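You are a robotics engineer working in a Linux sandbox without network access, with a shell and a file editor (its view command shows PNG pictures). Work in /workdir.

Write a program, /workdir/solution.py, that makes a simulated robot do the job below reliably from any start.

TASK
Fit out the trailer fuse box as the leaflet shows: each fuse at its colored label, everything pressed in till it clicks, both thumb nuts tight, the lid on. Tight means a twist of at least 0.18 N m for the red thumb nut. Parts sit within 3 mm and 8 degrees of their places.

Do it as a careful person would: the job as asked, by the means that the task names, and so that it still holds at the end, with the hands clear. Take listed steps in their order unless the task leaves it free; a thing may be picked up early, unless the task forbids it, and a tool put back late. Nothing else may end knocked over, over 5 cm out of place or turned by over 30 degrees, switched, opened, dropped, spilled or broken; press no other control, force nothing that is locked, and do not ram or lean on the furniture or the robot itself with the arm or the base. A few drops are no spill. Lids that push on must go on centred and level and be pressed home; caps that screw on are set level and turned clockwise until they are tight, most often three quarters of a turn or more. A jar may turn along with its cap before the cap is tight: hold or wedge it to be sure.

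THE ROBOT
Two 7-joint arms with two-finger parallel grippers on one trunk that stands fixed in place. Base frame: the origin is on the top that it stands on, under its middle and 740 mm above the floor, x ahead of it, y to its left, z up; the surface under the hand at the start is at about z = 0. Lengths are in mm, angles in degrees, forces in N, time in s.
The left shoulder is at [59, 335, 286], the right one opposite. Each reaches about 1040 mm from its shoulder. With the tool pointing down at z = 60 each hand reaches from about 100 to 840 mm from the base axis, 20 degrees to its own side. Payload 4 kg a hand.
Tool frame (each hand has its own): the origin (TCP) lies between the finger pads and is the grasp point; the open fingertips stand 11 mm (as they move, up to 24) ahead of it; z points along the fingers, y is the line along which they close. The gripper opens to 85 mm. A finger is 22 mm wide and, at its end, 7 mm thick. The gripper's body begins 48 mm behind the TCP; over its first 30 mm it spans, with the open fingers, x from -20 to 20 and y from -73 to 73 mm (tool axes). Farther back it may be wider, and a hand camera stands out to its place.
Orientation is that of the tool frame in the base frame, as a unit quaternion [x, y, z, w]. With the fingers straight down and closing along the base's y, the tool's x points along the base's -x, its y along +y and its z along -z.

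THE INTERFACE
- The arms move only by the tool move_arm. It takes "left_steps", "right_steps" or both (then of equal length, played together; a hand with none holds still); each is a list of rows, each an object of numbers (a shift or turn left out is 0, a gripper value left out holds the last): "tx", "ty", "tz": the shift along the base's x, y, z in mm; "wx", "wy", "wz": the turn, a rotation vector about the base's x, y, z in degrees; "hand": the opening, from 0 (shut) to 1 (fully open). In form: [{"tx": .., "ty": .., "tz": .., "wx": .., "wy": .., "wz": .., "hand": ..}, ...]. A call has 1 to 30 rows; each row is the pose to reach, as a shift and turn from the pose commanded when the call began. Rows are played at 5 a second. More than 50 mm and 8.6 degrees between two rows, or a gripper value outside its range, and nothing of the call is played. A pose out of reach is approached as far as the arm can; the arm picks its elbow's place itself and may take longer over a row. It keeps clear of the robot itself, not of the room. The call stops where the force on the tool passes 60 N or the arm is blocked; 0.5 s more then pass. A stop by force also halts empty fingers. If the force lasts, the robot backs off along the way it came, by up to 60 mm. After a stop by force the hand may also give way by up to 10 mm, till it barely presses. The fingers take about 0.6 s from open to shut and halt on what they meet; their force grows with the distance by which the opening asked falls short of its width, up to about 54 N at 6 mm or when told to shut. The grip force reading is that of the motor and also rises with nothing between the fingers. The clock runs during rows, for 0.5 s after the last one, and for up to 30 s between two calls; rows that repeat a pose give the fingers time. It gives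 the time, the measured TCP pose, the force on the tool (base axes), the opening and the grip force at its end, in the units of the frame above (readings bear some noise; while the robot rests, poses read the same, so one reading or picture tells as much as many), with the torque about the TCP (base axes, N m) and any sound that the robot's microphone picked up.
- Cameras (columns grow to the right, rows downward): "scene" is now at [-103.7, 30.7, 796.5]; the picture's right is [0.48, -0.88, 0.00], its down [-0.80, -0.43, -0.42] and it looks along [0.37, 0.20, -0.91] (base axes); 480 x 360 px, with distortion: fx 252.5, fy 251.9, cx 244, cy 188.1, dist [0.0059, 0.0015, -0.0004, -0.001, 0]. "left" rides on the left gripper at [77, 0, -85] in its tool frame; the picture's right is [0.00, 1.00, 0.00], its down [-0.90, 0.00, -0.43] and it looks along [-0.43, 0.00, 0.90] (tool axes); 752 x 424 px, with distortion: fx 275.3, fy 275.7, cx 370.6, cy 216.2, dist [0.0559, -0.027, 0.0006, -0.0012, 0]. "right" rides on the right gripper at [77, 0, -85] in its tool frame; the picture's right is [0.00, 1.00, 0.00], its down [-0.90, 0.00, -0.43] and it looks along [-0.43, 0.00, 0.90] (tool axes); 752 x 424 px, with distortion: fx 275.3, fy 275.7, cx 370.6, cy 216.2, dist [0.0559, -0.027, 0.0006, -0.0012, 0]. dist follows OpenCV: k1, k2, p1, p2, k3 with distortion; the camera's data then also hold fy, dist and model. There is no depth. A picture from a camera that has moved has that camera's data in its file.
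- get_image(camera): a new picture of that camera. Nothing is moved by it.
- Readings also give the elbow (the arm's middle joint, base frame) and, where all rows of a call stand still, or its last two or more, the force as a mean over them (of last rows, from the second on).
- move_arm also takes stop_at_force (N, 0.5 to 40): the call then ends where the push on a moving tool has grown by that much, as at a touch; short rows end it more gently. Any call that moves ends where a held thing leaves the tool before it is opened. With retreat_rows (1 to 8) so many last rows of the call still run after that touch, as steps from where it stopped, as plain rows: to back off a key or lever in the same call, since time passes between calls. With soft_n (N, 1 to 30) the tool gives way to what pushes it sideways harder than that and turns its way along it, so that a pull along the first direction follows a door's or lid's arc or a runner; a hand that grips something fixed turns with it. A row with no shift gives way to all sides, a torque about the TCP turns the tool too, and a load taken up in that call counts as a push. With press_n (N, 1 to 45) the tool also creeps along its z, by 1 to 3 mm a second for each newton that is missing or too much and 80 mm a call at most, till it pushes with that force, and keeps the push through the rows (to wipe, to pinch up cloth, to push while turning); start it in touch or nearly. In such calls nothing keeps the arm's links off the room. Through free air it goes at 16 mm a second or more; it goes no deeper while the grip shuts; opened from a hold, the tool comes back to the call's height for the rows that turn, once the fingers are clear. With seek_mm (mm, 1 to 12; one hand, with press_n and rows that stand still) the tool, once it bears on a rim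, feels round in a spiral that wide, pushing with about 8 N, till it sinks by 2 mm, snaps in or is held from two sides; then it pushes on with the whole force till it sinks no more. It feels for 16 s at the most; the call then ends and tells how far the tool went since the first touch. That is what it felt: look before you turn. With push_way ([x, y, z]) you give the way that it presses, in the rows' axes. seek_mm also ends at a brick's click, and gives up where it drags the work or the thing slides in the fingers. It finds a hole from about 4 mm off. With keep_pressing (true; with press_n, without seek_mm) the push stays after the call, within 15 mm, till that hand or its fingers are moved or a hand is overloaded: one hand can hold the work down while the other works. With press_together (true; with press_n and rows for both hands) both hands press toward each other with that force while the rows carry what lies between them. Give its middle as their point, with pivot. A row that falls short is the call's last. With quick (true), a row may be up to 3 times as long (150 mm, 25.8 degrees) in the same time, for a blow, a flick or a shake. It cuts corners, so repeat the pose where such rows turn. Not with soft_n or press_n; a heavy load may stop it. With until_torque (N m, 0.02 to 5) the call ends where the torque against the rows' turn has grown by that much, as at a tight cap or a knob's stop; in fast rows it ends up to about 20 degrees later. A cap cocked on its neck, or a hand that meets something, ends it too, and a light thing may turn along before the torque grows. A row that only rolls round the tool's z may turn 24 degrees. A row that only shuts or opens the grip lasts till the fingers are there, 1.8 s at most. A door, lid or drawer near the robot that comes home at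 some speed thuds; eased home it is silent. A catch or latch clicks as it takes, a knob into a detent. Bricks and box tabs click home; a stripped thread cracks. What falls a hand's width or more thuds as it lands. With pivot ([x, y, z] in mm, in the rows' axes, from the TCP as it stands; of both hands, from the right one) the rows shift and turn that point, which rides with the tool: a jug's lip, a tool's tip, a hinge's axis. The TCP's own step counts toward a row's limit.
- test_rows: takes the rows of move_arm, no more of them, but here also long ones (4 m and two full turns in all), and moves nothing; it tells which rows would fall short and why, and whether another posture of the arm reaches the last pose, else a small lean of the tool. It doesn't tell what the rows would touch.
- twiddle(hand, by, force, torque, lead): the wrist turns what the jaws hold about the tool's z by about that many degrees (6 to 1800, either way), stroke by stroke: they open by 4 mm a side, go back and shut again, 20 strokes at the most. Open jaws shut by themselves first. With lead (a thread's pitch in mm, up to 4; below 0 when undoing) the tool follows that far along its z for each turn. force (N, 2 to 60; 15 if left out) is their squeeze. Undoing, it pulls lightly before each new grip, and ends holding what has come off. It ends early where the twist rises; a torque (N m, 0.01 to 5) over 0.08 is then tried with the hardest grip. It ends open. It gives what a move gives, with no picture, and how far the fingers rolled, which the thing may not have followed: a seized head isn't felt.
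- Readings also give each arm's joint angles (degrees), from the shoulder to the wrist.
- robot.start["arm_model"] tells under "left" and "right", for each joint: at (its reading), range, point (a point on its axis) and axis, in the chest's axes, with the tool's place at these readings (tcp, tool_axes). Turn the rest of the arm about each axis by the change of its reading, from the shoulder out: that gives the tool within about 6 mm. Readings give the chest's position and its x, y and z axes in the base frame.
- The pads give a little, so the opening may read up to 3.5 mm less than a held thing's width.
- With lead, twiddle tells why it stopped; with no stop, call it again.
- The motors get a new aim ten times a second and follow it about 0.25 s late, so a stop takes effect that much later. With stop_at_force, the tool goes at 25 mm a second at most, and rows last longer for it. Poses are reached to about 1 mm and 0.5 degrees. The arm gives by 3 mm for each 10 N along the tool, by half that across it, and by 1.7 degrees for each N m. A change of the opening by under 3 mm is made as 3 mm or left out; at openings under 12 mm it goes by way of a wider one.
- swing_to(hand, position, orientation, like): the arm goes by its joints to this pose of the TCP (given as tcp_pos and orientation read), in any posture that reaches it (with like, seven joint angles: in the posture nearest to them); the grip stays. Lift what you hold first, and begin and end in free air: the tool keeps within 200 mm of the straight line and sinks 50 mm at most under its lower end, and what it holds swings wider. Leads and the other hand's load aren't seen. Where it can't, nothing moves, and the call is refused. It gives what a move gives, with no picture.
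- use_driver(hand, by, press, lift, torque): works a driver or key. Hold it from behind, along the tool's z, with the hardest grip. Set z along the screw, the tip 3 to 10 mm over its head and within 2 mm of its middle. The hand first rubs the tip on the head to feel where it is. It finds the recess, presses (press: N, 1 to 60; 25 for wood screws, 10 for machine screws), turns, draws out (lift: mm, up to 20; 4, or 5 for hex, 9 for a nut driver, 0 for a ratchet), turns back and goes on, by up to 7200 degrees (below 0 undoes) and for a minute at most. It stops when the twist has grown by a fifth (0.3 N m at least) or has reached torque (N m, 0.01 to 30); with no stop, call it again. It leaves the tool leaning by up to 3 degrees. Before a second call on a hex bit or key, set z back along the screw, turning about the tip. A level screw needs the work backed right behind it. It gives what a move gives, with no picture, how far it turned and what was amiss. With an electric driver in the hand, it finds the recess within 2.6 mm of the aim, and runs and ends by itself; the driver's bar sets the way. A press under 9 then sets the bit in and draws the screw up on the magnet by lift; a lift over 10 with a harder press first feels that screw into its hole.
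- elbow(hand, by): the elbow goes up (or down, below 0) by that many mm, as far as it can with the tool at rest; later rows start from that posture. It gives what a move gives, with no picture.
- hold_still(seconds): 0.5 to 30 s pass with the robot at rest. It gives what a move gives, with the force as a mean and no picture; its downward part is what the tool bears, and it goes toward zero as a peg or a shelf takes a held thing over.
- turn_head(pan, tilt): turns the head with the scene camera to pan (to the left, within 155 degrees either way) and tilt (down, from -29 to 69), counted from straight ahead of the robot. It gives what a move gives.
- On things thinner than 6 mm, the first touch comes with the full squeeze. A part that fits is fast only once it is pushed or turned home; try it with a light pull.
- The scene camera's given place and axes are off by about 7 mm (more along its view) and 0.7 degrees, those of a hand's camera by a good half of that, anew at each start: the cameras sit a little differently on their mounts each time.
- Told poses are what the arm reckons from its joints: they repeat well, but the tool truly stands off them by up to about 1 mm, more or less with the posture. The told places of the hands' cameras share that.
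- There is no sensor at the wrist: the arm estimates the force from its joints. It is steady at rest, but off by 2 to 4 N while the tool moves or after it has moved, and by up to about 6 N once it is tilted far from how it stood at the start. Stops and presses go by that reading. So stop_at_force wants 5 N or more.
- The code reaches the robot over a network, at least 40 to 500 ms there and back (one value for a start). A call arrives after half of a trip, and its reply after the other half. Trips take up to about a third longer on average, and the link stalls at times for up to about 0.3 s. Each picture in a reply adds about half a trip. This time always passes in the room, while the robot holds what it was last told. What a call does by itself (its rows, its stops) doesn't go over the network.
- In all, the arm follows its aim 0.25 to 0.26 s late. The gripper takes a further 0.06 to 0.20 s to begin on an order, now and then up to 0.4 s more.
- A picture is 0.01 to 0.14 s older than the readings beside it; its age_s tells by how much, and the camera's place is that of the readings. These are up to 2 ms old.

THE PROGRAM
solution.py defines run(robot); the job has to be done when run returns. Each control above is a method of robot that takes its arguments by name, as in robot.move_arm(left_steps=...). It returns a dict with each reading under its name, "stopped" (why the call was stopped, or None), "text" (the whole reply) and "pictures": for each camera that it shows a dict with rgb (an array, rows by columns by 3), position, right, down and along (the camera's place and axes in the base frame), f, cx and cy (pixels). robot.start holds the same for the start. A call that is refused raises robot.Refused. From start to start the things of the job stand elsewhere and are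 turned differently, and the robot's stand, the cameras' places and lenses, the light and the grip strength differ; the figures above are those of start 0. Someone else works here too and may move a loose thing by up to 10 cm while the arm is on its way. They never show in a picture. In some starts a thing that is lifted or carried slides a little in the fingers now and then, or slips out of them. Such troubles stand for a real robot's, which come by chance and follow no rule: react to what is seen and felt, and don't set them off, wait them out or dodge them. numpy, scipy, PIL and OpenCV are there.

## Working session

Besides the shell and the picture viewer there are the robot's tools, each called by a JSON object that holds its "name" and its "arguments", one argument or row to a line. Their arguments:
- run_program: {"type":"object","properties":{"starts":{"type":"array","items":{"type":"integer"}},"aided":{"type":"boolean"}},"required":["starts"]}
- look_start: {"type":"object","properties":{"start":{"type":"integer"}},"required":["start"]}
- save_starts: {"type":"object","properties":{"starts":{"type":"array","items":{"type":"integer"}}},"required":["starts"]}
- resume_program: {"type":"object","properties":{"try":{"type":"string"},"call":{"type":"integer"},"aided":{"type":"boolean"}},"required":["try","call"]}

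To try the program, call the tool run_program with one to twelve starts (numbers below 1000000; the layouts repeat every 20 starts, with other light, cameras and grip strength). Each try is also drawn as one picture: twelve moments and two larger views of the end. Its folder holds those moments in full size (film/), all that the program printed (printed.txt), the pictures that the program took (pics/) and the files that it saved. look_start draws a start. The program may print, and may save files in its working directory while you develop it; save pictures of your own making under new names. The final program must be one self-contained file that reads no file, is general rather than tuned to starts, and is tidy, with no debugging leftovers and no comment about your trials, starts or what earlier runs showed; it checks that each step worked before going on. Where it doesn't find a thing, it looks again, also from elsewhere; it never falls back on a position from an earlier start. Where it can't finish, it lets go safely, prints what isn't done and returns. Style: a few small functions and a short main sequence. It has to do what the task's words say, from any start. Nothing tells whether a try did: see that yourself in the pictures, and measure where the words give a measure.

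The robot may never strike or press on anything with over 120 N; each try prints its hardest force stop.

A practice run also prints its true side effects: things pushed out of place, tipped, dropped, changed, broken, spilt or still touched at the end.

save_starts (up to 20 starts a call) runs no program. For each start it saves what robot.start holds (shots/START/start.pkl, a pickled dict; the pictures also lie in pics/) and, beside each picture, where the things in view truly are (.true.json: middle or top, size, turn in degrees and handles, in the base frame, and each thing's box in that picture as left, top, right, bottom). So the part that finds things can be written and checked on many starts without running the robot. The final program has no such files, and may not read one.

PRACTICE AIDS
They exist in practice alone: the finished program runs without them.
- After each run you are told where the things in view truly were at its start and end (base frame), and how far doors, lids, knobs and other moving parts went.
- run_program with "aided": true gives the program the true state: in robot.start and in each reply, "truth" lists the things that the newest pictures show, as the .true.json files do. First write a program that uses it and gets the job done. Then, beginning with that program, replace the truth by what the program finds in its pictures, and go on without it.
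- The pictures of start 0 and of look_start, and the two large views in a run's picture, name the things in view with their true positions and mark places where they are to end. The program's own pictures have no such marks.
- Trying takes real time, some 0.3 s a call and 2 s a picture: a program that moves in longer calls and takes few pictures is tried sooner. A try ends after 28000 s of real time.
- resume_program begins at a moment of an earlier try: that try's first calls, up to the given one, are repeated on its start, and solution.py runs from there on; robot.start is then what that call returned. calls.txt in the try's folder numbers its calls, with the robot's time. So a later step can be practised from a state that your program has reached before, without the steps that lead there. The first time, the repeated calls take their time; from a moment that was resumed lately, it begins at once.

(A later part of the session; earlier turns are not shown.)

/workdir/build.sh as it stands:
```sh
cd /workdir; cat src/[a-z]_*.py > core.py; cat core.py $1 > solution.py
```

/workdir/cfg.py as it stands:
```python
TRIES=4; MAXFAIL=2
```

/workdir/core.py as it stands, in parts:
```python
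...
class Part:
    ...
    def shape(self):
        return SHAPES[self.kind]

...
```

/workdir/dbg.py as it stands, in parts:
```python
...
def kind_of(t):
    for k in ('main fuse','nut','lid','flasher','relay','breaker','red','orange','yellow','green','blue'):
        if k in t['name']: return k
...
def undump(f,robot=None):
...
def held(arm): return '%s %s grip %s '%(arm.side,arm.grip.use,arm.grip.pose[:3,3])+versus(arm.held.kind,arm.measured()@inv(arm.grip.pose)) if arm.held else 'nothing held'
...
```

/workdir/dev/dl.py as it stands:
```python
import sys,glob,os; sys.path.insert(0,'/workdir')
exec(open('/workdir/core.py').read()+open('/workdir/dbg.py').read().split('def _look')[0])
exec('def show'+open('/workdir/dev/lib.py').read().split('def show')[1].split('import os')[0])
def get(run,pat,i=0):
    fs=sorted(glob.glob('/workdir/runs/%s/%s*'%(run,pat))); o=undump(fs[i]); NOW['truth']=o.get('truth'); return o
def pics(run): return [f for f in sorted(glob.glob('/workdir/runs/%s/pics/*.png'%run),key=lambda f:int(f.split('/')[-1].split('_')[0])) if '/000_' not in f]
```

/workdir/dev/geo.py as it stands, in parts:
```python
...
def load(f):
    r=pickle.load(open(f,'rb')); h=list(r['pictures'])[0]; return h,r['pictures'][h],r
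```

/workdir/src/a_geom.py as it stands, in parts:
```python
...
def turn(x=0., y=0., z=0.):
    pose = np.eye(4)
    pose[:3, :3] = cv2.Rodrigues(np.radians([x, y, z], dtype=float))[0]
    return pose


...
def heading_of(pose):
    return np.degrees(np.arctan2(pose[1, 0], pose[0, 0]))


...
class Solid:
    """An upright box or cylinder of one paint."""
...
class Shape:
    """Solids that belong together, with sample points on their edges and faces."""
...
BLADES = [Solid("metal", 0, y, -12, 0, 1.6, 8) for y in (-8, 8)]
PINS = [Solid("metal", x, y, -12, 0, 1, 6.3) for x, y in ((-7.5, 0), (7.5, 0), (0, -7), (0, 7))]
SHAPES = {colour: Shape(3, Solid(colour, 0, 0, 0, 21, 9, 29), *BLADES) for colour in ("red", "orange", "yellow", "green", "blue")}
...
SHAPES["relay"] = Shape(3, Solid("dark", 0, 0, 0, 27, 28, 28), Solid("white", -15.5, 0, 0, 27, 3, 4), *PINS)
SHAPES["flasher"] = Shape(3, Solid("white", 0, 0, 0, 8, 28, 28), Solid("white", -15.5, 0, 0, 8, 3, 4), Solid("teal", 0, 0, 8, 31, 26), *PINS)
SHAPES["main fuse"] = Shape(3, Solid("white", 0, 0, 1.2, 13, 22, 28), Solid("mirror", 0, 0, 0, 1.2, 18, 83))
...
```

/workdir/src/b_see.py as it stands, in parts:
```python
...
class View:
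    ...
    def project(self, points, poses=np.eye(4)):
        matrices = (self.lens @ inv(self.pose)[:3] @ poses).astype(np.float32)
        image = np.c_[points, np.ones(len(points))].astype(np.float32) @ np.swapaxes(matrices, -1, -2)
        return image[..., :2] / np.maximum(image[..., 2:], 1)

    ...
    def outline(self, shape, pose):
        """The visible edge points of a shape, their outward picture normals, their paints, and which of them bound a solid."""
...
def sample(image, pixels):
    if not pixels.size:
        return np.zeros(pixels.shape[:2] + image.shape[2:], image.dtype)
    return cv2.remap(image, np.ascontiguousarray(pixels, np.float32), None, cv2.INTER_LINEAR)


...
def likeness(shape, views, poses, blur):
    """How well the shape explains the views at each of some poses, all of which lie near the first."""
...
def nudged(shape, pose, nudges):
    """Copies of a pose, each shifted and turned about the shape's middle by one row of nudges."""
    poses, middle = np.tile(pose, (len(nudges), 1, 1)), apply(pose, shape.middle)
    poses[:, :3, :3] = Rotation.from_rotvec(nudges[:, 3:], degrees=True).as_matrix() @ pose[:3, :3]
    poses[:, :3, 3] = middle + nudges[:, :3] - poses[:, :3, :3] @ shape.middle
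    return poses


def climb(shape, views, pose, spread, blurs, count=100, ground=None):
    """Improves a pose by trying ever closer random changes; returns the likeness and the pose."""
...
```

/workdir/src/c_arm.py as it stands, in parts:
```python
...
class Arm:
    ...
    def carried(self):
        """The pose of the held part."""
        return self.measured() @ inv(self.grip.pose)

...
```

View /workdir/tmp/m.png

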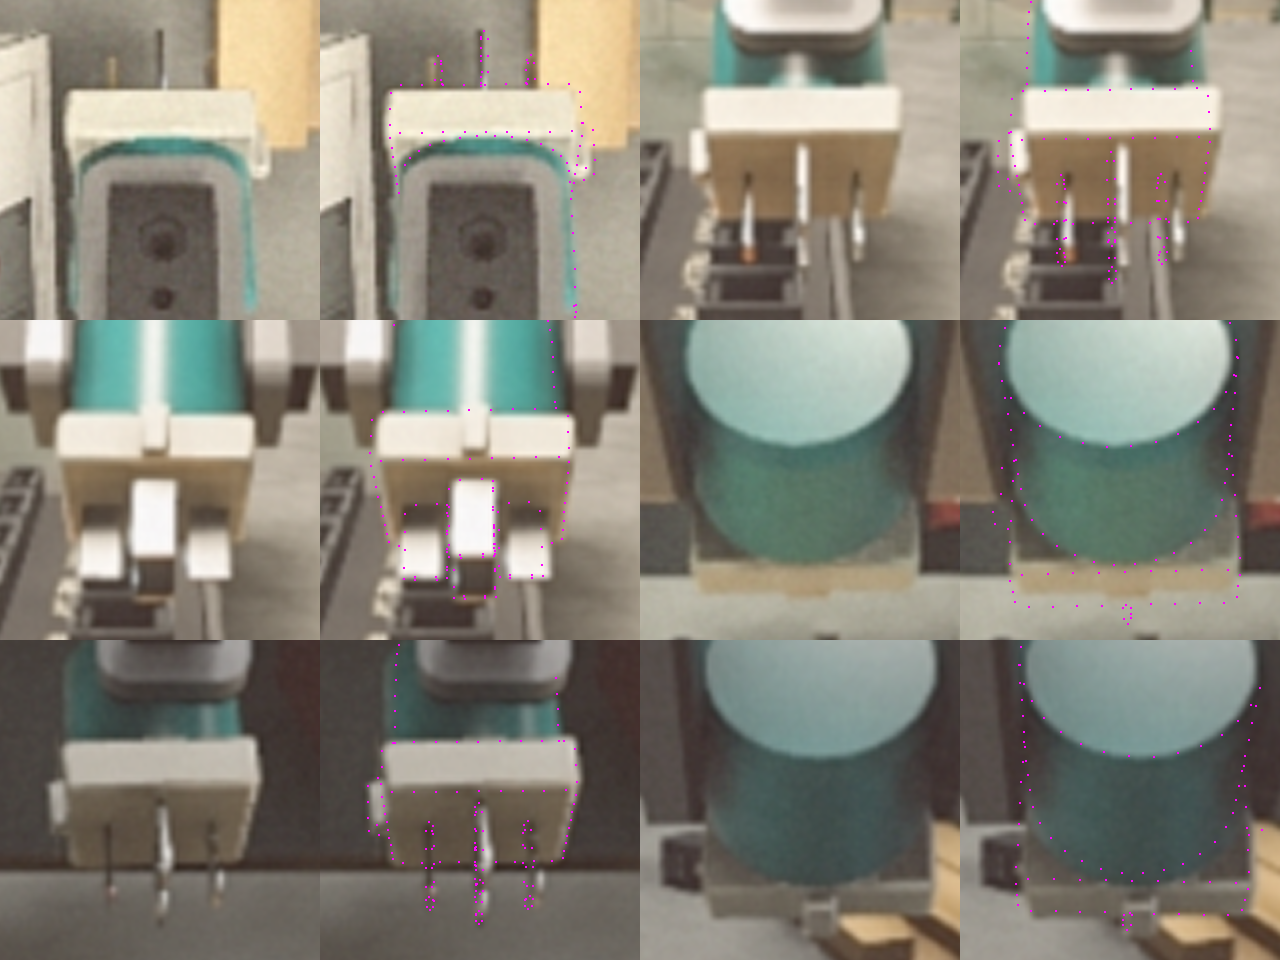

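```bash
cd /workdir && python - <<'E'
import json,glob
seen={}
for f in glob.glob('shots/0/pics/*.true.json'):
    d=json.load(open(f)); d=d if isinstance(d,list) else d.get('things',d)
    for t in d: seen[t['name']]=t
for k,t in seen.items(): print({a:b for a,b in t.items() if a not in('box',)})
E
cat dev/ef.py | head -70
```

```text
{'name': 'main fuse', 'centre': [207.0, -10.0, 29.0], 'size': [22.0, 82.0, 13.0], 'yaw': 0.0, 'tilt': 0, 'foot_top_z': [22.0, 35.0]}
{'name': 'green blade fuse', 'centre': [305.0, -116.0, 27.0], 'size': [29.0, 9.0, 33.0], 'yaw': -90.0, 'tilt': 0, 'foot_top_z': [10.0, 43.0]}
{'name': 'yellow blade fuse', 'centre': [260.0, -70.0, 27.0], 'size': [29.0, 9.0, 33.0], 'yaw': -90.0, 'tilt': 0, 'foot_top_z': [10.0, 43.0]}
{'name': 'circuit breaker', 'centre': [260.0, -162.0, 32.0], 'size': [29.0, 9.0, 43.0], 'yaw': -90.0, 'tilt': 0, 'foot_top_z': [10.0, 53.0]}
{'name': 'orange blade fuse', 'centre': [305.0, 22.0, 27.0], 'size': [29.0, 9.0, 33.0], 'yaw': -90.0, 'tilt': 0, 'foot_top_z': [10.0, 43.0]}
{'name': 'blue blade fuse', 'centre': [410.0, -9.0, 5.0], 'size': [29.0, 9.0, 33.0], 'yaw': 178.0, 'tilt': 90, 'foot_top_z': [0.0, 9.0]}
{'name': 'red blade fuse', 'centre': [260.0, -24.0, 27.0], 'size': [29.0, 9.0, 33.0], 'yaw': -90.0, 'tilt': 0, 'foot_top_z': [10.0, 43.0]}
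{'name': 'plug-in relay', 'centre': [398.0, 166.0, 14.0], 'size': [28.0, 31.0, 39.0], 'yaw': -31.0, 'tilt': 90, 'foot_top_z': [0.0, 28.0]}
{'name': 'turn signal flasher', 'centre': [423.0, -130.0, 14.0], 'size': [28.0, 31.0, 43.0], 'yaw': -4.0, 'tilt': 91, 'foot_top_z': [0.0, 28.0]}
{'name': 'red thumb nut', 'centre': [207.0, -100.0, 32.0], 'size': [27.0, 27.0, 19.0], 'yaw': -90.0, 'tilt': 0, 'foot_top_z': [22.0, 41.0]}
from geo import *
def logim(c):
    if not hasattr(c,'L'): c.L=cv2.GaussianBlur(np.sqrt(c.rgb.astype(np.float32)+8),(0,0),.6)
    return c.L
def rect(cx,cy,z,sx,sy):
    P=np.array([[cx+a*sx/2,cy+b*sy/2,z] for a,b in((-1,-1),(1,-1),(1,1),(-1,1))]); return [(P[i],P[(i+1)%4]) for i in range(4)]
def circ(cx,cy,z,r,n=12):
    a=np.arange(n+1)*2*np.pi/n; r=r*(1+(1-np.cos(np.pi/n))*.6); P=np.c_[cx+r*np.cos(a),cy+r*np.sin(a),np.full(n+1,z)]; return [(P[i],P[i+1]) for i in range(n)]
def hidden(cam,P,boxes):
    d=P-cam; out=np.zeros(len(P),bool)
    for lo,hi in boxes:
        with np.errstate(all='ignore'):
            a=(np.array(lo)+.3-cam)/d; b=(np.array(hi)-.3-cam)/d
        t0=np.minimum(a,b).max(1); t1=np.maximum(a,b).min(1); out|=(t0<t1)&(t0<.995)&(t1>0)
    return out
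def fingers(c,uv):
    u=abs(uv[:,0]-370);v=uv[:,1]
    return ((v>245)&(u>65)&(u<125+(v-245)*1.3))|(v>400)|(uv[:,0]<6)|(uv[:,0]>745)|(v<6)
def measure(c,S,boxes,r,mask=True):
    t=np.linspace(.15,.85,9); P=S[:,0,None]+(S[:,1]-S[:,0])[:,None]*t[:,None]
    uv=c.proj(P); ok=~(hidden(c.p,P.reshape(-1,3),boxes)|(fingers(c,uv.reshape(-1,2)) if mask else False)).reshape(-1,9)
    ok=ok.all(1)&(np.linalg.norm(P[:,4]-c.p,axis=1)<330)&((P[:,4]-c.p)@c.R[:,2]>50)
    tg=uv[:,-1]-uv[:,0]; tg/=np.linalg.norm(tg,axis=1)[:,None]+1e-9; n=np.c_[-tg[:,1],tg[:,0]]
    o=np.arange(-r-.5,r+.51,.25); q=(uv[:,:,None]+n[:,None,None]*o[:,None]).astype(np.float32).reshape(-1,len(o),2)
    v=cv2.remap(logim(c),q[...,0],q[...,1],cv2.INTER_CUBIC).reshape(len(S),9,len(o),3).mean(1)
    g=np.linalg.norm(v[:,4:]-v[:,:-4],axis=2); oo=o[2:-2]
    pk=np.zeros_like(g); pk[:,1:-1]=g[:,1:-1]*((g[:,1:-1]>=g[:,2:])&(g[:,1:-1]>=g[:,:-2]))
    k=np.argmax(pk*np.exp(-.5*(oo/(r*.6))**2),1); s=pk[np.arange(len(S)),k]; ok&=s>.3
    return np.where(ok)[0],(uv[:,4]+n*oo[k][:,None])[ok],n[ok],np.minimum(s[ok],1.5)/1.5
def fit(model,par,views,cal,rs=(5,3,2,1.5),free=None,fitcal=True,shift=False):
    keys=[k for k in par if free is None or k in free]; x=np.r_[[par[k] for k in keys],cal['left'],cal['right'],np.zeros(3*len(views) if shift else 0)]; x0=x.copy(); nk=len(keys)
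    def setup(x):
        for i,(h,c) in enumerate(views):
            c.set(x[nk:nk+6] if h=='left' else x[nk+6:nk+12])
            if shift: c.p=c.p+x[nk+12+3*i:nk+15+3*i]
        S,B=model(dict(par,**dict(zip(keys,x)))); return np.array(S),B
    for r in rs:
        S,B=setup(x); M=[measure(c,S,B,r) for h,c in views]
        def res(x):
            S,_=setup(x); mid=S.mean(1)
            return np.concatenate([((c.proj(mid[i])-uv)*n).sum(1)*w for (h,c),(i,uv,n,w) in zip(views,M)]+[(x-x0)[:nk]*.03,(x-x0)[nk:nk+12]*(.01 if fitcal else 50),x[nk+12:]*2])
        s=least_squares(res,x,loss='cauchy',f_scale=.4,max_nfev=12); x=s.x
    setup(x); print('n',len(s.fun),'med',np.median(abs(s.fun)).round(3))
    if shift: print('shift rms',x[nk+12:].reshape(-1,3).std(0).round(2))
    return dict(par,**dict(zip(keys,x[:nk].round(2).tolist()))),{'left':x[nk:nk+6],'right':x[nk+6:nk+12]}
def draw(c,S,B,k=3,crop=None):
    im=cv2.resize(np.ascontiguousarray((255*(c.rgb[:,:,::-1]/255.)**.7).astype(np.uint8)),None,fx=k,fy=k,interpolation=cv2.INTER_CUBIC); S=np.array(S)
    P=(S[:,0,None]+(S[:,1]-S[:,0])[:,None]*np.linspace(0,1,12)[:,None]).reshape(-1,3); P=P[~hidden(c.p,P,B)]
    uv=(c.proj(P)+.5)*k-.5
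    for u in uv: cv2.circle(im,tuple(np.round(u).astype(int).tolist()),1,(255,0,255),-1) if abs(u).max()<5000 else 0
    if crop is not None:
        m=((c.proj(np.array(crop[0],float))+.5)*k).astype(int); w,h=crop[1]; im=cv2.copyMakeBorder(im,h,h,w,w,0)[m[1]+h//2:m[1]+h//2+h,m[0]+w//2:m[0]+w//2+w]
    return im[::-1,::-1]
def V(names):
    o=[]
    for n in names:
        try: h,p,_=load('../runs/%s.pkl'%n); o.append((h,Cam(p)))
        except FileNotFoundError: pass
    return o
```

```bash
cd /workdir && cat > dev/t32.py <<'E'
from dl import *
from scipy.optimize import minimize
kind=sys.argv[1]
def pins(a,b,w,t,L): return [Solid("metal", x, y, -L, 0, t, w) for x, y in ((-a, 0), (a, 0), (0, -b), (0, b))]
def make(p):
    P=pins(p['a'],p['b'],p['w'],.8,p['L'])
    if kind=='flasher': return [Solid("white",0,0,0,p['h'],p['s'],p['s']),Solid("white",-p['s']/2-p['o']/2,0,p['k0'],p['k1'],p['o'],p['kw']),Solid("teal",0,0,p['h'],31,p['d'])]+P
    return [Solid("dark",0,0,0,27,p['s'],p['s']),Solid("white",-p['s']/2-p['o']/2,0,p['k0'],p['k1'],p['o'],p['kw'])]+P
par=dict(a=7.5,b=7,w=6.3,L=12,s=28,o=2.7,k0=0,k1=7 if kind=='flasher' else 27,kw=3.3)
if kind=='flasher': par.update(h=7,d=26)
data=[]
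for f in sorted(glob.glob('/workdir/runs/021_*/a_*check_*.pk')):
    o=undump(f); arm,views=o['args'][:2]
    if arm.held.kind!=kind or ('_start8/' in f or '_start11/' in f): continue
    for v in views: data.append([v,arm.carried.copy()])
data=data[:30]
def grad(v):
    if not hasattr(v,'G'): v.G=cv2.GaussianBlur(np.sqrt(v.rgb.astype(np.float32)+8),(0,0),.6)
    return v.G
def matches(S,v,pose,r):
    pts,n,paint,b=v.outline(S,pose); px=v.project(pts,pose); o=np.arange(-r-.5,r+.51,.25,dtype=np.float32)
    if not len(pts): return None
    t=n[:,::-1]*np.float32([1,-1]); c=sum(sample(grad(v),px[:,None]+n[:,None]*o[:,None]+k*t[:,None]) for k in(-1,0,1))/3
    g=norm(c[:,4:]-c[:,:-4],axis=2); k=g.argmax(1); ok=(g.max(1)>.5)&(k>0)&(k<g.shape[1]-1)
    return pts[ok],(px+n*o[2:-2][k][:,None])[ok],n[ok]
def owner(sol,pts):
    out=[]
    for q in pts:
        i=np.argmin([(abs(q-s.middle)-s.half).max()**2+(9*(abs(abs(q-s.middle)-s.half)<.3).sum()<10) for s in sol]); out.append((i,(q-sol[i].middle)/sol[i].half))
    return np.array([o[0] for o in out]),np.array([o[1] for o in out])
keys=list(par)
for r in (2.5,2,1.5,1.2):
    sol=make(par); S=Shape(2,*sol); M=[]
    for d in data:
        v,pose=d
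        for it in range(2):
            m=matches(S,v,d[1],r)
            if m is None or len(m[0])<15: break
            base=d[1]; f=lambda x:np.r_[((v.project(m[0],nudged(S,base,(x-1)[None])[0])-m[1])*m[2]).sum(1),(x-1)*.3]
            d[1]=nudged(S,base,(least_squares(f,np.ones(6),loss='cauchy',f_scale=.5,diff_step=.05,max_nfev=10).x-1)[None])[0]
        m=matches(S,v,d[1],r)
        if m is not None and len(m[0])>=15: M.append((v,d[1],*owner(sol,m[0]),m[1],m[2]))
    x0=np.array([par[k] for k in keys])
    def res(x):
        sol=make(dict(zip(keys,x0+x-1))); mid=np.array([s.middle for s in sol]); half=np.array([s.half for s in sol])
        return np.concatenate([((v.project(mid[i]+half[i]*u,p)-px)*n).sum(1) for v,p,i,u,px,n in M]+[(x-1)*.5])
    s=least_squares(res,np.ones(len(keys)),loss='cauchy',f_scale=.4,diff_step=.05,max_nfev=10)
    par=dict(zip(keys,(x0+s.x-1).round(2).tolist())); print(len(M),np.median(abs(s.fun)).round(2),par)
E
cd dev; export OMP_NUM_THREADS=1; python t32.py flasher & python t32.py relay > ../tmp/b.txt; wait; cat ../tmp/b.txt
```

```text
20 0.49 {'a': 7.79, 'b': 7.41, 'w': 5.98, 'L': 11.95, 's': 27.99, 'o': 2.57, 'k0': 0.64, 'k1': 7.29, 'kw': 3.42, 'h': 7.01, 'd': 26.09}
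20 0.41 {'a': 7.85, 'b': 7.18, 'w': 5.74, 'L': 11.79, 's': 27.96, 'o': 2.47, 'k0': 0.9, 'k1': 7.18, 'kw': 3.5, 'h': 7.03, 'd': 26.18}
20 0.29 {'a': 7.84, 'b': 7.15, 'w': 5.74, 'L': 11.77, 's': 27.95, 'o': 2.39, 'k0': 1.14, 'k1': 7.1, 'kw': 3.63, 'h': 7.07, 'd': 26.22}
20 0.27 {'a': 7.84, 'b': 7.17, 'w': 5.77, 'L': 11.8, 's': 27.94, 'o': 2.35, 'k0': 1.13, 'k1': 7.08, 'kw': 3.61, 'h': 7.08, 'd': 26.25}
30 0.25 {'a': 8.04, 'b': 7.15, 'w': 6.43, 'L': 12.05, 's': 28.0, 'o': 2.74, 'k0': 0.54, 'k1': 27.12, 'kw': 4.05}
30 0.25 {'a': 8.13, 'b': 7.55, 'w': 5.87, 'L': 12.22, 's': 28.0, 'o': 2.82, 'k0': 0.5, 'k1': 27.01, 'kw': 4.13}
30 0.26 {'a': 8.13, 'b': 7.47, 'w': 5.82, 'L': 12.27, 's': 28.01, 'o': 2.88, 'k0': 0.59, 'k1': 26.96, 'kw': 4.18}
30 0.22 {'a': 8.13, 'b': 7.47, 'w': 5.76, 'L': 12.33, 's': 28.03, 'o': 2.89, 'k0': 0.62, 'k1': 27.0, 'kw': 4.23}
```

```bash
cd /workdir && python - <<'E'
import re
p='src/a_geom.py'; s=open(p).read()
s=s.replace('''PINS = [Solid("metal", x, y, -12, 0, 1, 6.3) for x, y in ((-7.5, 0), (7.5, 0), (0, -7), (0, 7))]''','''PINS = [Solid("metal", x, y, -12, 0, 1, 6) for x, y in ((-8, 0), (8, 0), (0, -7.4), (0, 7.4))]''')
s=s.replace('''Solid("white", 0, 0, 0, 8, 28, 28), Solid("white", -15.5, 0, 0, 8, 3, 4), Solid("teal", 0, 0, 8, 31, 26), *PINS)''','''Solid("white", 0, 0, 0, 7, 28, 28), Solid("white", -15.25, 0, .5, 7, 2.5, 3.6), Solid("teal", 0, 0, 7, 31, 26), *PINS)''')
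open(p,'w').write(s)
E
sh build.sh "dbg.py cfg.py"
cat > dev/t33.py <<'E'
from dl import *
from copy import copy
def true_pose(t,near):
    return t
def evidence(shape,view,pose):
    bare=Shape(2,*[s for i,s in enumerate(shape.solids) if i!=1 and s.paint!='metal']); key=Shape(1,replace(shape.solids[1],paint='mirror'))
    sc,pose=climb(bare,[view],pose,(.5,.5,.5,1,1,1),(1,1,1,1),60)
    v=copy(view); v.blockers=view.blockers+[(bare,pose)]
    return np.array([likeness(key,[v],(pose@turn(z=r))[None],.7)[0] for r in (0,90,180,270)]),np.array([len(v.outline(key,pose@turn(z=r))[0]) for r in (0,90,180,270)])
for f in sorted(glob.glob('/workdir/runs/021_*/a_*check_%s.pk'%sys.argv[1])):
    o=undump(f); arm,views=o['args'][:2]
    if arm.held.kind not in sys.argv[2:]: continue
    t=min([t for t in o['truth'] if kind_of(t)==arm.held.kind],key=lambda t:norm(arm.carried[:3,3]-t['centre']))
    e=[evidence(arm.held.shape,v,arm.carried) for v in views]
    print(f[18:33],'est %4.0f true %4.0f'%(heading_of(arm.carried),t['yaw']+90),*[(x*100).round().astype(int) for x,n in e],'sum',(sum(x for x,n in e)*100).round().astype(int),*[n for x,n in e])
E
cd dev; python t33.py key flasher;  python t33.py hold flasher
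```

```text
start1/a_0167_c est    0 true    1 [ 0 13 -1  5] [17 -4 23  0] sum [17  9 22  5] [ 0 15 36 15] [21 36 21  0]
start11/a_0172_ est   -0 true    0 [ 0  5 -8  6] [18 -7 20 12] sum [18 -1 13 18] [ 0 11 36 11] [19 36 21  9]
start11/a_0611_ est   90 true   89 [ 0 18  6  4] [-2 25 10 -6] sum [-2 43 17 -2] [ 0 12 28 10] [36 21  9 19]
start19/a_0175_ est    0 true    1 [  0  16 -11  13] [24  2  5  0] sum [24 18 -7 13] [ 0 15 36 11] [21 36 21  0]
start2/a_0165_c est    0 true    1 [0 7 2 9] [ 3  0 22 -3] sum [ 3  7 24  6] [ 0 15 36 11] [21 36 19  9]
start4/a_0204_c est  180 true  180 [ 17   4  21 -13] [18 -3  0  2] sum [ 35   1  21 -11] [24 36 19  7] [36 14  0 20]
start7/a_0147_c est   -0 true    0 [  0   3 -13  17] [23 -4  1  0] sum [ 23  -2 -11  17] [ 0 16 36  9] [21 28 21  0]
start8/a_0146_c est   90 true  268 [ 0 13 -6 -4] [ 2 -8 19 -4] sum [ 2  5 12 -8] [ 0 19 36 12] [36 21  9 19]
start8/a_0625_c est   90 true  -89 [  0   2   4 -16] [ -1  -7   8 -14] sum [ -1  -5  12 -29] [ 0 21 36 10] [36 21  9 19]
start1/a_0160_c est    0 true    1 [ 0  0  0 14] [-7  7  9  0] sum [-7  6  9 14] [ 0 22  0 26] [ 8 36  6  0]
start11/a_0165_ est   -0 true    0 [ 0 11  0 11] [-8  2  4 -7] sum [-8 13  4  4] [ 0 24  0 24] [ 9 36  4  9]
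start11/a_0604_ est   90 true   89 [ 0  0 -1 16] [32  6  3  0] sum [32  6  2 16] [ 0  0 28  8] [36  6  9  0]
start19/a_0168_ est    0 true    1 [ 0  8  0 11] [7 5 0 0] sum [ 7 13  0 11] [ 0 24  0 24] [11 28  0  0]
start2/a_0158_c est    0 true    1 [ 0 11  0 14] [-2  3 -3 -5] sum [-2 14 -3  9] [ 0 21  0 26] [ 8 36  6  9]
start4/a_0197_c est  180 true  180 [-12  -1  -2   2] [ 0 -7  0  5] sum [-12  -8  -2   7] [ 6 28  6  8] [ 0 24  0 24]
start7/a_0140_c est   -0 true    0 [ 0  4  0 16] [-10  10  -1   0] sum [-10  14  -1  16] [ 0 22  0 26] [ 9 36  6  0]
start8/a_0139_c est   90 true  268 [ 0  0 -9  6] [-3  3  4  0] sum [-3  3 -5  6] [ 0  0 36  8] [28  6  8  0]
start8/a_0618_c est   90 true  -89 [ 0  0 -4  5] [-4 -3  3  0] sum [-4 -3 -1  5] [ 0  0 36  7] [36 10  9  0]
```

```bash
cd /workdir && grep -h "^STEP\| ! " runs/021_start4/log.txt | grep -B1 " ! " | cut -c1-100; grep -h "^STEP\| ! " runs/021_start2/log.txt | grep -B1 " ! "| cut -c1-100; echo; for s in 1 2 3 4 7 8 11 19; do awk -v s=$s '/^STEP/{st=$2" "$3} /< peek/{pk=$0; n=0} /< press/{n++; if($5=="False" && st!~/main|thumb/){ if(n==1) print "== "s" "st" "pk; print $0} else if(n>1) print $0}' runs/021_start$s/log.txt | sed 's/  */ /g; s/\[ /[/g; s/< peek//; s/< press//; s/grip.*est/est/' | cut -c1-130; done
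```

```text
== 2 8 blue  right fit est [344 191 55] y0 t0 | err [0.3 -1.1 0.9] true y90.0 t0 seat y0
  #561 n33 False [-0.2 -0.5 2.6] F [-2.2 -6.1 52.2] 
  #590 n28 False [0.6 -0.8 2.8] F [1.5 -9.8 50.5] 
  #619 n28 False [-1.4 -0.9 2.4] F [-10.6 -9.8 52.4] 
  #651 n31 False [-0.3 0.2 0.9] F [-4.3 -1.6 51.9] 
  #669 n17 True [-0.3 -3.3 1.2] F [-2.6 -25.2 33.1] 
== 3 0 relay  left fit est [395 350 57] y0 t0 | err [1.7 -0.5 0.4] true y-89.0 t1 seat y0
  #115 n24 False [1.1 -0.7 4. ] F [1.2 -0.9 51.6] 
  #126 n10 False [-0.4 0.1 11. ] F [-2.4 -1. 22.6] 
  #150 n23 False [-0.3 0.2 3.7] F [-2.8 1. 52.7] 
  #171 n20 True [2.2 0. 0. ] F [10.9 1.8 26.9] 
== 3 2 relay  left fit est [396 245 57] y0 t0 | err [2.7 -1. 2.5] true y-89.0 t0 seat y0
  #543 n23 False [1.5 -0.4 6.5] F [4.2 -1.8 51.1] 
  #553 n9 False [-0.1 0.2 13.5] F [-2.1 1.1 22.3] 
  #576 n22 True [3. -1.9 1.7] F [19.1 -11.5 30.5] 
== 3 7 orange  left fit est [344 231 54] y0 t0 | err [0.1 -3. -0.5] true y91.0 t0 seat y0
  #840 n25 False [-0.3 -3.3 -0.2] F [-4.3 -18. 50.4] 
  #867 n26 False [0.9 -2.7 0.1] F [2.8 -14.8 53. ] 
  #888 n20 False [-0.2 -0.8 9.2] F [0. -6.3 51.9] 
  #911 n22 True [-0.4 -1. -2.5] F [-4.2 -1.8 34. ] 
  #1300 n14 False [-0.7 -0.1 -0.2] F [-6.8 0.2 9.5] 
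== 4 0 relay  left fit est [294 348 57] y-0 t0 | err [0.3 -0.8 0.5] true y-90.0 t0 seat y-0
  #127 n20 False [1.2 -0. 5.5] F [5.7 -0.5 50.1] 
  #150 n22 False [2.2 0.1 3.6] F [8.1 1.8 56.1] 
  #171 n20 True [0.8 -0.6 -0.1] F [6.7 -1.1 34.6] 
== 4 10 orange  right fit est [203 310 54] y0 t0 | err [-0.4 -2.3 -0.8] true y90.0 t1 seat y0
  #681 n37 False [0.1 -1.8 -0.5] F [-0.8 -15.8 51.8] 
  #711 n29 False [1. -2.1 -0.3] F [5.1 -18.3 50.5] 
  #743 n31 False [-1.2 -2. -1. ] F [-7.6 -15.2 54. ] 
  #775 n31 False [0. -0.1 -1. ] F [-0.6 -3.8 50.1] 
  #805 n29 False [-0. -3.8 -1.1] F [-0.9 -30.2 50.4] 
  #838 n32 False [2.6 -2. -1.3] F [16.1 -16.1 50.8] 
  #869 n30 False [-2.5 -1.7 -1. ] F [-17.9 -16.3 50.8] 
== 8 1 flasher  left fit est [395 -5 59] y-0 t0 | err [-2.7 -1.2 0.2] true y89.0 t2 seat y-0
  #183 n30 False [-1.1 -0.2 -0.6] F [-10.8 0.5 50.1] 
  #216 n32 False [0.4 -0.2 -1. ] F [-1. 1.1 51.8] 
  #244 n27 False [-2.6 0.5 4.4] F [-12.9 1.7 51. ] 
  #273 n28 False [-0.4 1. 3.7] F [-3.1 4. 50.6] 
  #303 n29 False [-0.5 -0.2 3.6] F [-5.3 2.2 51.2] 
  #334 n30 False [-0.6 -0.4 2.6] F [-4.1 0. 51. ] 
  #364 n29 False [0.5 -0. 5.8] F [-0.3 2.7 51.7] 
== 8 1 flasher  left fit est [395 -5 59] y-0 t0 | err [-3.6 -1.1 -5.5] true y90.0 t20 seat y-0
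  #409 n37 False [-1.2 -0.4 2.8] F [-9.5 4.1 50.7] 
  #439 n29 False [-0.1 0.3 2.7] F [-5.1 4.1 52.7] 
  #466 n26 False [0.1 0.4 7.5] F [-1.6 1.1 50.6] 
  #494 n27 False [-0.8 0.5 3. ] F [-7.5 5.9 50.4] 
  #523 n28 False [-0.5 -0.7 3.1] F [-6.8 0.1 51.4] 
  #553 n29 False [0.8 -0.6 2.6] F [-1.8 0.6 52.5] 
  #582 n28 False [1.3 0. 5.5] F [5.1 1.9 50.7] 
== 8 1 flasher  left fit est [396 -5 59] y-0 t0 | err [-1.5 -0.8 0.4] true y90.0 t1 seat y-0
  #661 n29 False [0.5 -0.8 3.1] F [-2.9 -3.6 51.1] 
  #675 n13 False [1.2 0.5 10.5] F [0.5 4.1 23.1] 
  #704 n28 False [-1.1 0.2 2.6] F [-10. 1.9 50.9] 
  #733 n28 False [0.5 0.9 2.2] F [0. 7.6 50.3] 
  #765 n31 False [0.7 -0.7 0.3] F [0.3 -1.9 50.6] 
  #794 n28 False [2.5 -0.3 6.3] F [17.3 1.9 51. ] 
  #826 n31 False [-1.8 0.3 -2.6] F [-12. 0.6 50.3] 
== 8 1 flasher  left fit est [395 -5 60] y-0 t0 | err [-1.9 -1. -5.5] true y90.0 t7 seat y-0
  #868 n34 False [0.5 0.3 -2.8] F [-0.1 4.2 52.9] 
  #904 n35 False [2.3 -0.1 -3.7] F [10.6 0.3 50.9] 
  #937 n32 False [-0.7 0.1 -4.1] F [-7.4 4.4 50.1] 
  #971 n33 False [0.8 2. -3.8] F [1. 14.6 51.1] 
  #1007 n35 False [0.9 -2. -4.1] F [0.3 -8.6 51.9] 
  #1045 n37 False [4.2 -0. -4.2] F [21.8 2.9 53.2] 
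  #1073 n27 False [-0.8 0.6 3.4] F [-4.8 3.7 51.3] 
== 8 7 orange  left fit est [344 -71 54] y0 t0 | err [-0.4 0.8 0.5] true y90.0 t2 seat y-0
  #1412 n29 False [0.4 1.1 2.8] F [-1. 10.5 52.5] 
  #1436 n23 False [1.2 1. 3.3] F [5.5 10.5 50.8] 
  #1461 n24 False [-0.7 1. 3.3] F [-8. 9.8 52.4] 
  #1464 n2 False [0.6 -0.8 17.3] F [-7.5 6.3 23. ] 
  #1489 n24 True [0.3 0.1 1.5] F [-0.9 0.3 34.7] 
== 11 1 flasher  left fit est [396 296 60] y-0 t0 | err [-0.4 -0. -1.5] true y-98.0 t1 seat y0
  #204 n25 False [0.7 0.1 2. ] F [2.2 -2. 51.6] 
  #231 n26 False [1.2 0.4 1.2] F [6.2 2.6 52. ] 
  #256 n24 False [-0.7 -0.2 1. ] F [-6.9 0.3 51. ] 
  #282 n25 False [0.2 -0. 1. ] F [-3. 0.6 50.8] 
  #309 n26 False [0.6 0.1 0.1] F [-2. 2.5 53.6] 
  #337 n27 False [2.3 0.2 -0.1] F [10. 1. 51.6] 
  #364 n26 False [-1.5 -0.5 -0.7] F [-10.2 -1.9 54.1] 
== 11 1 flasher  left fit est [396 296 59] y0 t0 | err [-0.4 0.3 -5.6] true y-100.0 t1 seat y0
  #399 n27 False [0.6 0.2 -0.9] F [-1.9 1.5 50.4] 
  #428 n28 False [1.2 1.3 -2.1] F [3.6 10.1 52.2] 
  #457 n28 False [-0.1 -0.6 -2.3] F [-2.6 -2.3 51.5] 
  #487 n29 False [0.8 0. -2.2] F [0.3 1.8 55. ] 
  #515 n27 False [0.8 -0.2 -1.9] F [0.5 -0.9 51.7] 
  #544 n28 False [1.6 -0.1 -1.7] F [6.2 -1.6 50.6] 
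  #568 n23 False [-0.5 0.2 4.3] F [-3.7 -1. 51.6] 
== 11 1 flasher  left fit est [396 296 59] y0 t0 | err [-1.5 0.2 -1.6] true y-103.0 t0 seat y0
  #644 n26 False [0.4 -0.9 1.4] F [-1.9 -3.4 51. ] 
  #671 n26 False [0.8 0.7 1. ] F [-1.5 3.7 51.3] 
  #697 n25 False [-0.7 0.4 0.8] F [-5.7 2.8 50.3] 
  #725 n27 False [0.2 0.3 -0.4] F [-2. 2. 53.8] 
  #752 n26 False [0.1 -0.3 -0.7] F [-4.2 1. 52. ] 
  #780 n27 False [1.3 0.6 -1.2] F [3.3 4.3 53.4] 
  #803 n22 False [-1.4 -0.4 4.9] F [-7. 0.3 51.9] 
== 11 1 flasher  left fit est [395 296 60] y-0 t0 | err [-0.6 -0.1 -6.2] true y-101.0 t2 seat y0
  #839 n28 False [0.2 0.9 -2. ] F [-0.6 2. 51.1] 
  #869 n29 False [1.8 0.5 -1.9] F [6.2 0.9 51.2] 
  #897 n27 False [-1.1 -0.8 -2.2] F [-11.5 -7.7 53.1] 
  #926 n28 False [0.4 -0.6 -2.1] F [-4.8 -1.6 50.2] 
  #955 n28 False [0.8 0.1 -2.2] F [1.9 1. 51.5] 
  #983 n27 False [0.8 -0.3 -1.8] F [3.1 1. 50.7] 
  #1007 n23 False [0.5 -0.3 4.6] F [-0.8 -2.3 50.1] 
== 11 3 relay  right fit est [396 192 57] y0 t0 | err [-0.4 -1. 2.1] true y180.0 t1 seat y-0
  #1155 n16 False [1.2 0.7 13.1] F [7.2 0.5 24.6] 
  #1169 n13 False [0.1 -0.4 14.6] F [-0.2 -1.9 22.6] 
  #1185 n15 False [-0.1 0.7 13.1] F [-1.8 0.8 23.9] 
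  #1199 n13 False [0.2 0. 14.6] F [-0.1 -1.2 22.2] 
  #1213 n13 False [0.4 0.1 14.4] F [0.4 -2.7 22.1] 
  #1226 n12 False [-0.1 -0. 14.4] F [-2.4 -3.5 22.6] 
  #1241 n14 False [-0.1 0.4 14.5] F [-1.2 -1.2 23.2] 
== 11 3 relay  right fit est [396 192 57] y0 t0 | err [-0.3 -0.8 2. ] true y-180.0 t1 seat y-0
  #1262 n13 False [0. 0.2 14.2] F [-1.9 -2.4 23. ] 
  #1277 n14 False [0. 0.1 14.3] F [-0.5 -0.4 23.6] 
  #1293 n15 False [0.3 0.8 13.1] F [0.6 1.8 22.9] 
  #1306 n12 False [0. 0. 14.1] F [-2.2 -3.2 22.1] 
  #1320 n13 False [-0. 0.4 14.2] F [-2.5 -1.1 23.4] 
  #1333 n12 False [0.2 -0.1 14.2] F [-1.7 -1.5 22.3] 
  #1347 n13 False [0.4 -0.1 14.5] F [0.1 -0.9 22.2] 
== 11 5 yellow  left fit est [344 310 55] y0 t0 | err [-0.6 1. -0.5] true y-90.0 t1 seat y0
  #1477 n23 False [-0.4 0.8 2.6] F [-3.9 5.2 50.1] 
  #1502 n24 True [0.8 1.1 -0.2] F [4.5 2.6 45.7] 
```

```bash
cd /workdir && awk '/^STEP 10/{p=1} /^STEP 11/{p=0} p' runs/021_start4/log.txt | sed 's/  */ /g; s/\[ /[/g; s/np.float64//g' | cut -c1-170 | head -64; cat > dev/t34.py <<'E'
from dl import *
for f in sorted(glob.glob('/workdir/runs/021_start4/a_0[6-9]*'))[:14]:
    o=undump(f); print(f[-25:],[(t['centre'],t.get('yaw'),t.get('tilt')) for t in o['truth'] if kind_of(t)=='orange'])
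E
cd dev; python t34.py
```

```text
STEP 10 orange at (-47, 40) call 605 clock 1056.7 cpu 65
 > examine 
 > travel ('right', '(206.8,69.9,112.0 y-160 t180)')
 #606 1064s swing r n0 -> [206.8 70.1 112.1] F [0.3 -0.1 0.6] w 17.6 
 #607 1066s move_ r n1 -> [207.1 70.1 112. ] F [-0.2 -0.6 0.1] w 84.8 
 #608 look right
 > travel ('right', '(251.3,123.0,112.0 y80 t180)')
 #609 1073s swing r n0 -> [251.9 122.9 112.2] F [-0.8 -1.2 0.2] w 84.8 
 #610 1074s move_ r n1 -> [251.8 122.8 112.2] F [-0.9 -1.2 0.2] w 84.8 
 #611 look right
 > travel ('right', '(275.0,57.8,112.0 y-40 t180)')
 #612 1081s swing r n0 -> [274.8 57.6 112. ] F [-0.4 0. 0. ] w 84.8 
 #613 1082s move_ r n1 -> [274.9 57.7 112. ] F [-0.3 0.1 0. ] w 84.8 
 #614 look right
 < recognise ('orange', '0.50', '(254.0,89.2,8.9 y79 t97)')
 < measure ('orange', True, 'est [250 87 8] y79 t97 | err [0.2 -0.1 -0.6] true y-58.0 t97')
 < take_stock ('orange', ['(254.0,89.2,8.9 y79 t97)'])
 < examine 
 < plan_pick ('left', 'hand over', (40.0), '(251.3,84.6,27.0 y31 t170)')
 > travel ('right', '(290.0,-600.0,330.0 y10 t180)')
 #615 1093s swing r n0 -> [290.2 -600.4 330.1] F [0.8 -0.9 -0.8] w 84.8 
 #616 1094s move_ r n1 -> [290.4 -600.3 329.8] F [0.8 -0.9 -0.8] w 84.8 
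 > travel ('left', '(249.6,75.7,76.2 y31 t170)')
 #617 1103s swing l n0 -> [247. 62.1 150.4] F [2.4 -0.2 0.2] w 85.2 
 #618 1104s move_ l n3 -> [250.1 75.6 76.1] F [1.1 -0.9 0.6] w 40.4 
 #619 look left
 #620 1105s move_ l n2 -> [248.4 76.4 76.1] F [1.2 -1.5 -0.4] w 40.4 
 #621 1108s move_ l n3 {'stop_at_force': 12} -> [250. 85.5 27. ] F [0.3 -1.3 0.4] w 40.4 
 #622 1110s move_ l n2 -> [250.1 85.3 27.3] F [0.2 -1.9 0.7] w 29.6 
 #623 1111s move_ l n2 -> [250.4 84.8 77. ] F [0.9 0. -1. ] w 29.6 
 < pick left hand over grip [-19. 0. 2.6] est [249 87 58] y81 t97 | err [-0.7 1.2 -0.9] true y-58.0 t96
 > hand_over 
 > travel ('left', '(410.0,-70.0,150.0 y90 t135)')
 #624 1112s move_ l n2 -> [247.7 71.8 150.8] F [1.1 -0.9 -0.7] w 29.6 
 #625 1118s swing l n0 -> [410.5 -70. 150.2] F [0. -0.7 -1. ] w 29.6 
 #626 1119s move_ l n1 -> [410.3 -70. 150.1] F [0. -0.6 -1. ] w 29.6 
 > travel ('right', '(410.0,-139.6,192.7 y0 t135)')
 #627 1123s swing r n0 -> [410.4 -139. 192.6] F [-0.7 -1. 1.1] w 84.8 
 #628 1124s move_ r n1 -> [410.5 -139.4 192.7] F [-0.6 -1. 1.1] w 50.0 
 #629 look left
 #630 look right
 < check_hold 0.36 0.36 [-1.3 0.4 -0.2][-0. 1. 0.] left hand over grip [-19. 0. 2.6] est [410 -85 138] y-90 t45 | err [-1.7 -0.8 -1.1] true y-3.0 t45
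 #631 1126s move_ r n2 -> [410.3 -125.9 178.5] F [0.1 -1.1 2.1] w 24.8 
 #632 1128s move_ r n2 {'stop_at_force': 12} -> [410.1 -103.8 157.5] F [-0.1 0.3 1. ] w 24.8 
 #633 1130s move_ r n2 -> [410.2 -103.6 157.9] F [-0.8 2.5 3.4] w 9.2 
 #634 1131s move_ l n2 -> [409.9 -69.6 149.6] F [-0.7 -0.5 -0.4] w 53.6 
 #635 1132s move_ l n2 -> [410.3 -34.3 185.6] F [-0.3 -1.4 0.1] w 53.6 
 > travel ('left', '(290.0,600.0,330.0 y-10 t180)')
 #636 1134s move_ l n4 -> [306.2 73.9 186. ] F [0.2 -0.9 -1.1] w 53.6 
 #637 1140s swing l n0 -> [289.6 600. 330.2] F [2. -0.9 -0.4] w 53.6 
 #638 1141s move_ l n1 -> [289.8 599.8 330.1] F [1.9 -1. -0.3] w 85.2 
 > travel ('right', '(202.8,310.0,102.0 y90 t180)')
 #639 1143s move_ r n4 -> [409.7 -208.1 259.7] F [0. 1.7 0.6] w 8.8 
 #640 1148s swing r n0 -> [202.8 309.8 260.2] F [0.9 -2.4 -0.7] w 8.8 
 #641 1150s move_ r n6 -> [203.3 309.9 101.8] F [-0.4 -0.2 0.1] w 8.8 
 #642 1152s move_ r n2 {'stop_at_force': 12} -> [202.6 309.8 81.7] F [0.4 -0.9 1. ] w 8.8 
 #643 look right
 < peek right fit grip [0. 0. 32.] est [203 310 54] y0 t0 | err [-0.4 -2.3 -0.8] true y90.0 t1 seat y0
 #644 1153s move_ r n2 -> [202.8 310.1 83.3] F [0.2 -1.1 0. ] w 8.8 
 < press #681 n37 False [0.1 -1.8 -0.5] F [-0.8 -15.8 51.8] 
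 #682 1197s move_ r n4 -> [202.7 308.3 66.8] F [3.5 5.6 -15.7] M [0.31, 0.07, 0.04] w 8.8 
 < press #711 n29 False [1. -2.1 -0.3] F [5.1 -18.3 50.5] 
 #712 1231s move_ r n4 -> [203. 308.1 66.5] F [-0.6 8.3 -16.6] M [0.21, -0.07, 0.1] w 8.8 
 < press #743 n31 False [-1.2 -2. -1. ] F [-7.6 -15.2 54. ] 
_start4/a_0614_measure.pk [([244.0, 230.0, 40.0], -90.0, 0), ([250.0, 87.0, 9.0], -58.0, 97)]
tart4/a_0614_plan_pick.pk [([244.0, 230.0, 40.0], -90.0, 0), ([250.0, 87.0, 9.0], -58.0, 97)]
art4/a_0614_take_stock.pk [([244.0, 230.0, 40.0], -90.0, 0), ([250.0, 87.0, 9.0], -58.0, 97)]
art4/a_0630_check_hold.pk [([244.0, 230.0, 40.0], -90.0, 0), ([412.0, -84.0, 139.0], -3.0, 45)]
art4/a_0888_take_stock.pk [([244.0, 230.0, 40.0], -90.0, 0), ([203.0, 310.0, 42.0], 90.0, 3)]
_start4/a_0900_measure.pk [([244.0, 230.0, 40.0], -90.0, 0), ([203.0, 310.0, 42.0], 90.0, 3)]
art4/a_0900_take_stock.pk [([244.0, 230.0, 40.0], -90.0, 0), ([203.0, 310.0, 42.0], 90.0, 3)]
art4/a_0928_take_stock.pk [([244.0, 230.0, 40.0], -90.0, 0), ([203.0, 310.0, 42.0], 90.0, 3)]
art4/a_0956_take_stock.pk [([244.0, 230.0, 40.0], -90.0, 0), ([203.0, 310.0, 42.0], 90.0, 3)]
_start4/a_0966_measure.pk [([244.0, 230.0, 40.0], -90.0, 0), ([203.0, 310.0, 42.0], 90.0, 3)]
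art4/a_0966_take_stock.pk [([244.0, 230.0, 40.0], -90.0, 0), ([203.0, 310.0, 42.0], 90.0, 3)]
art4/a_0994_take_stock.pk [([244.0, 230.0, 40.0], -90.0, 0), ([203.0, 310.0, 42.0], 90.0, 3)]
```

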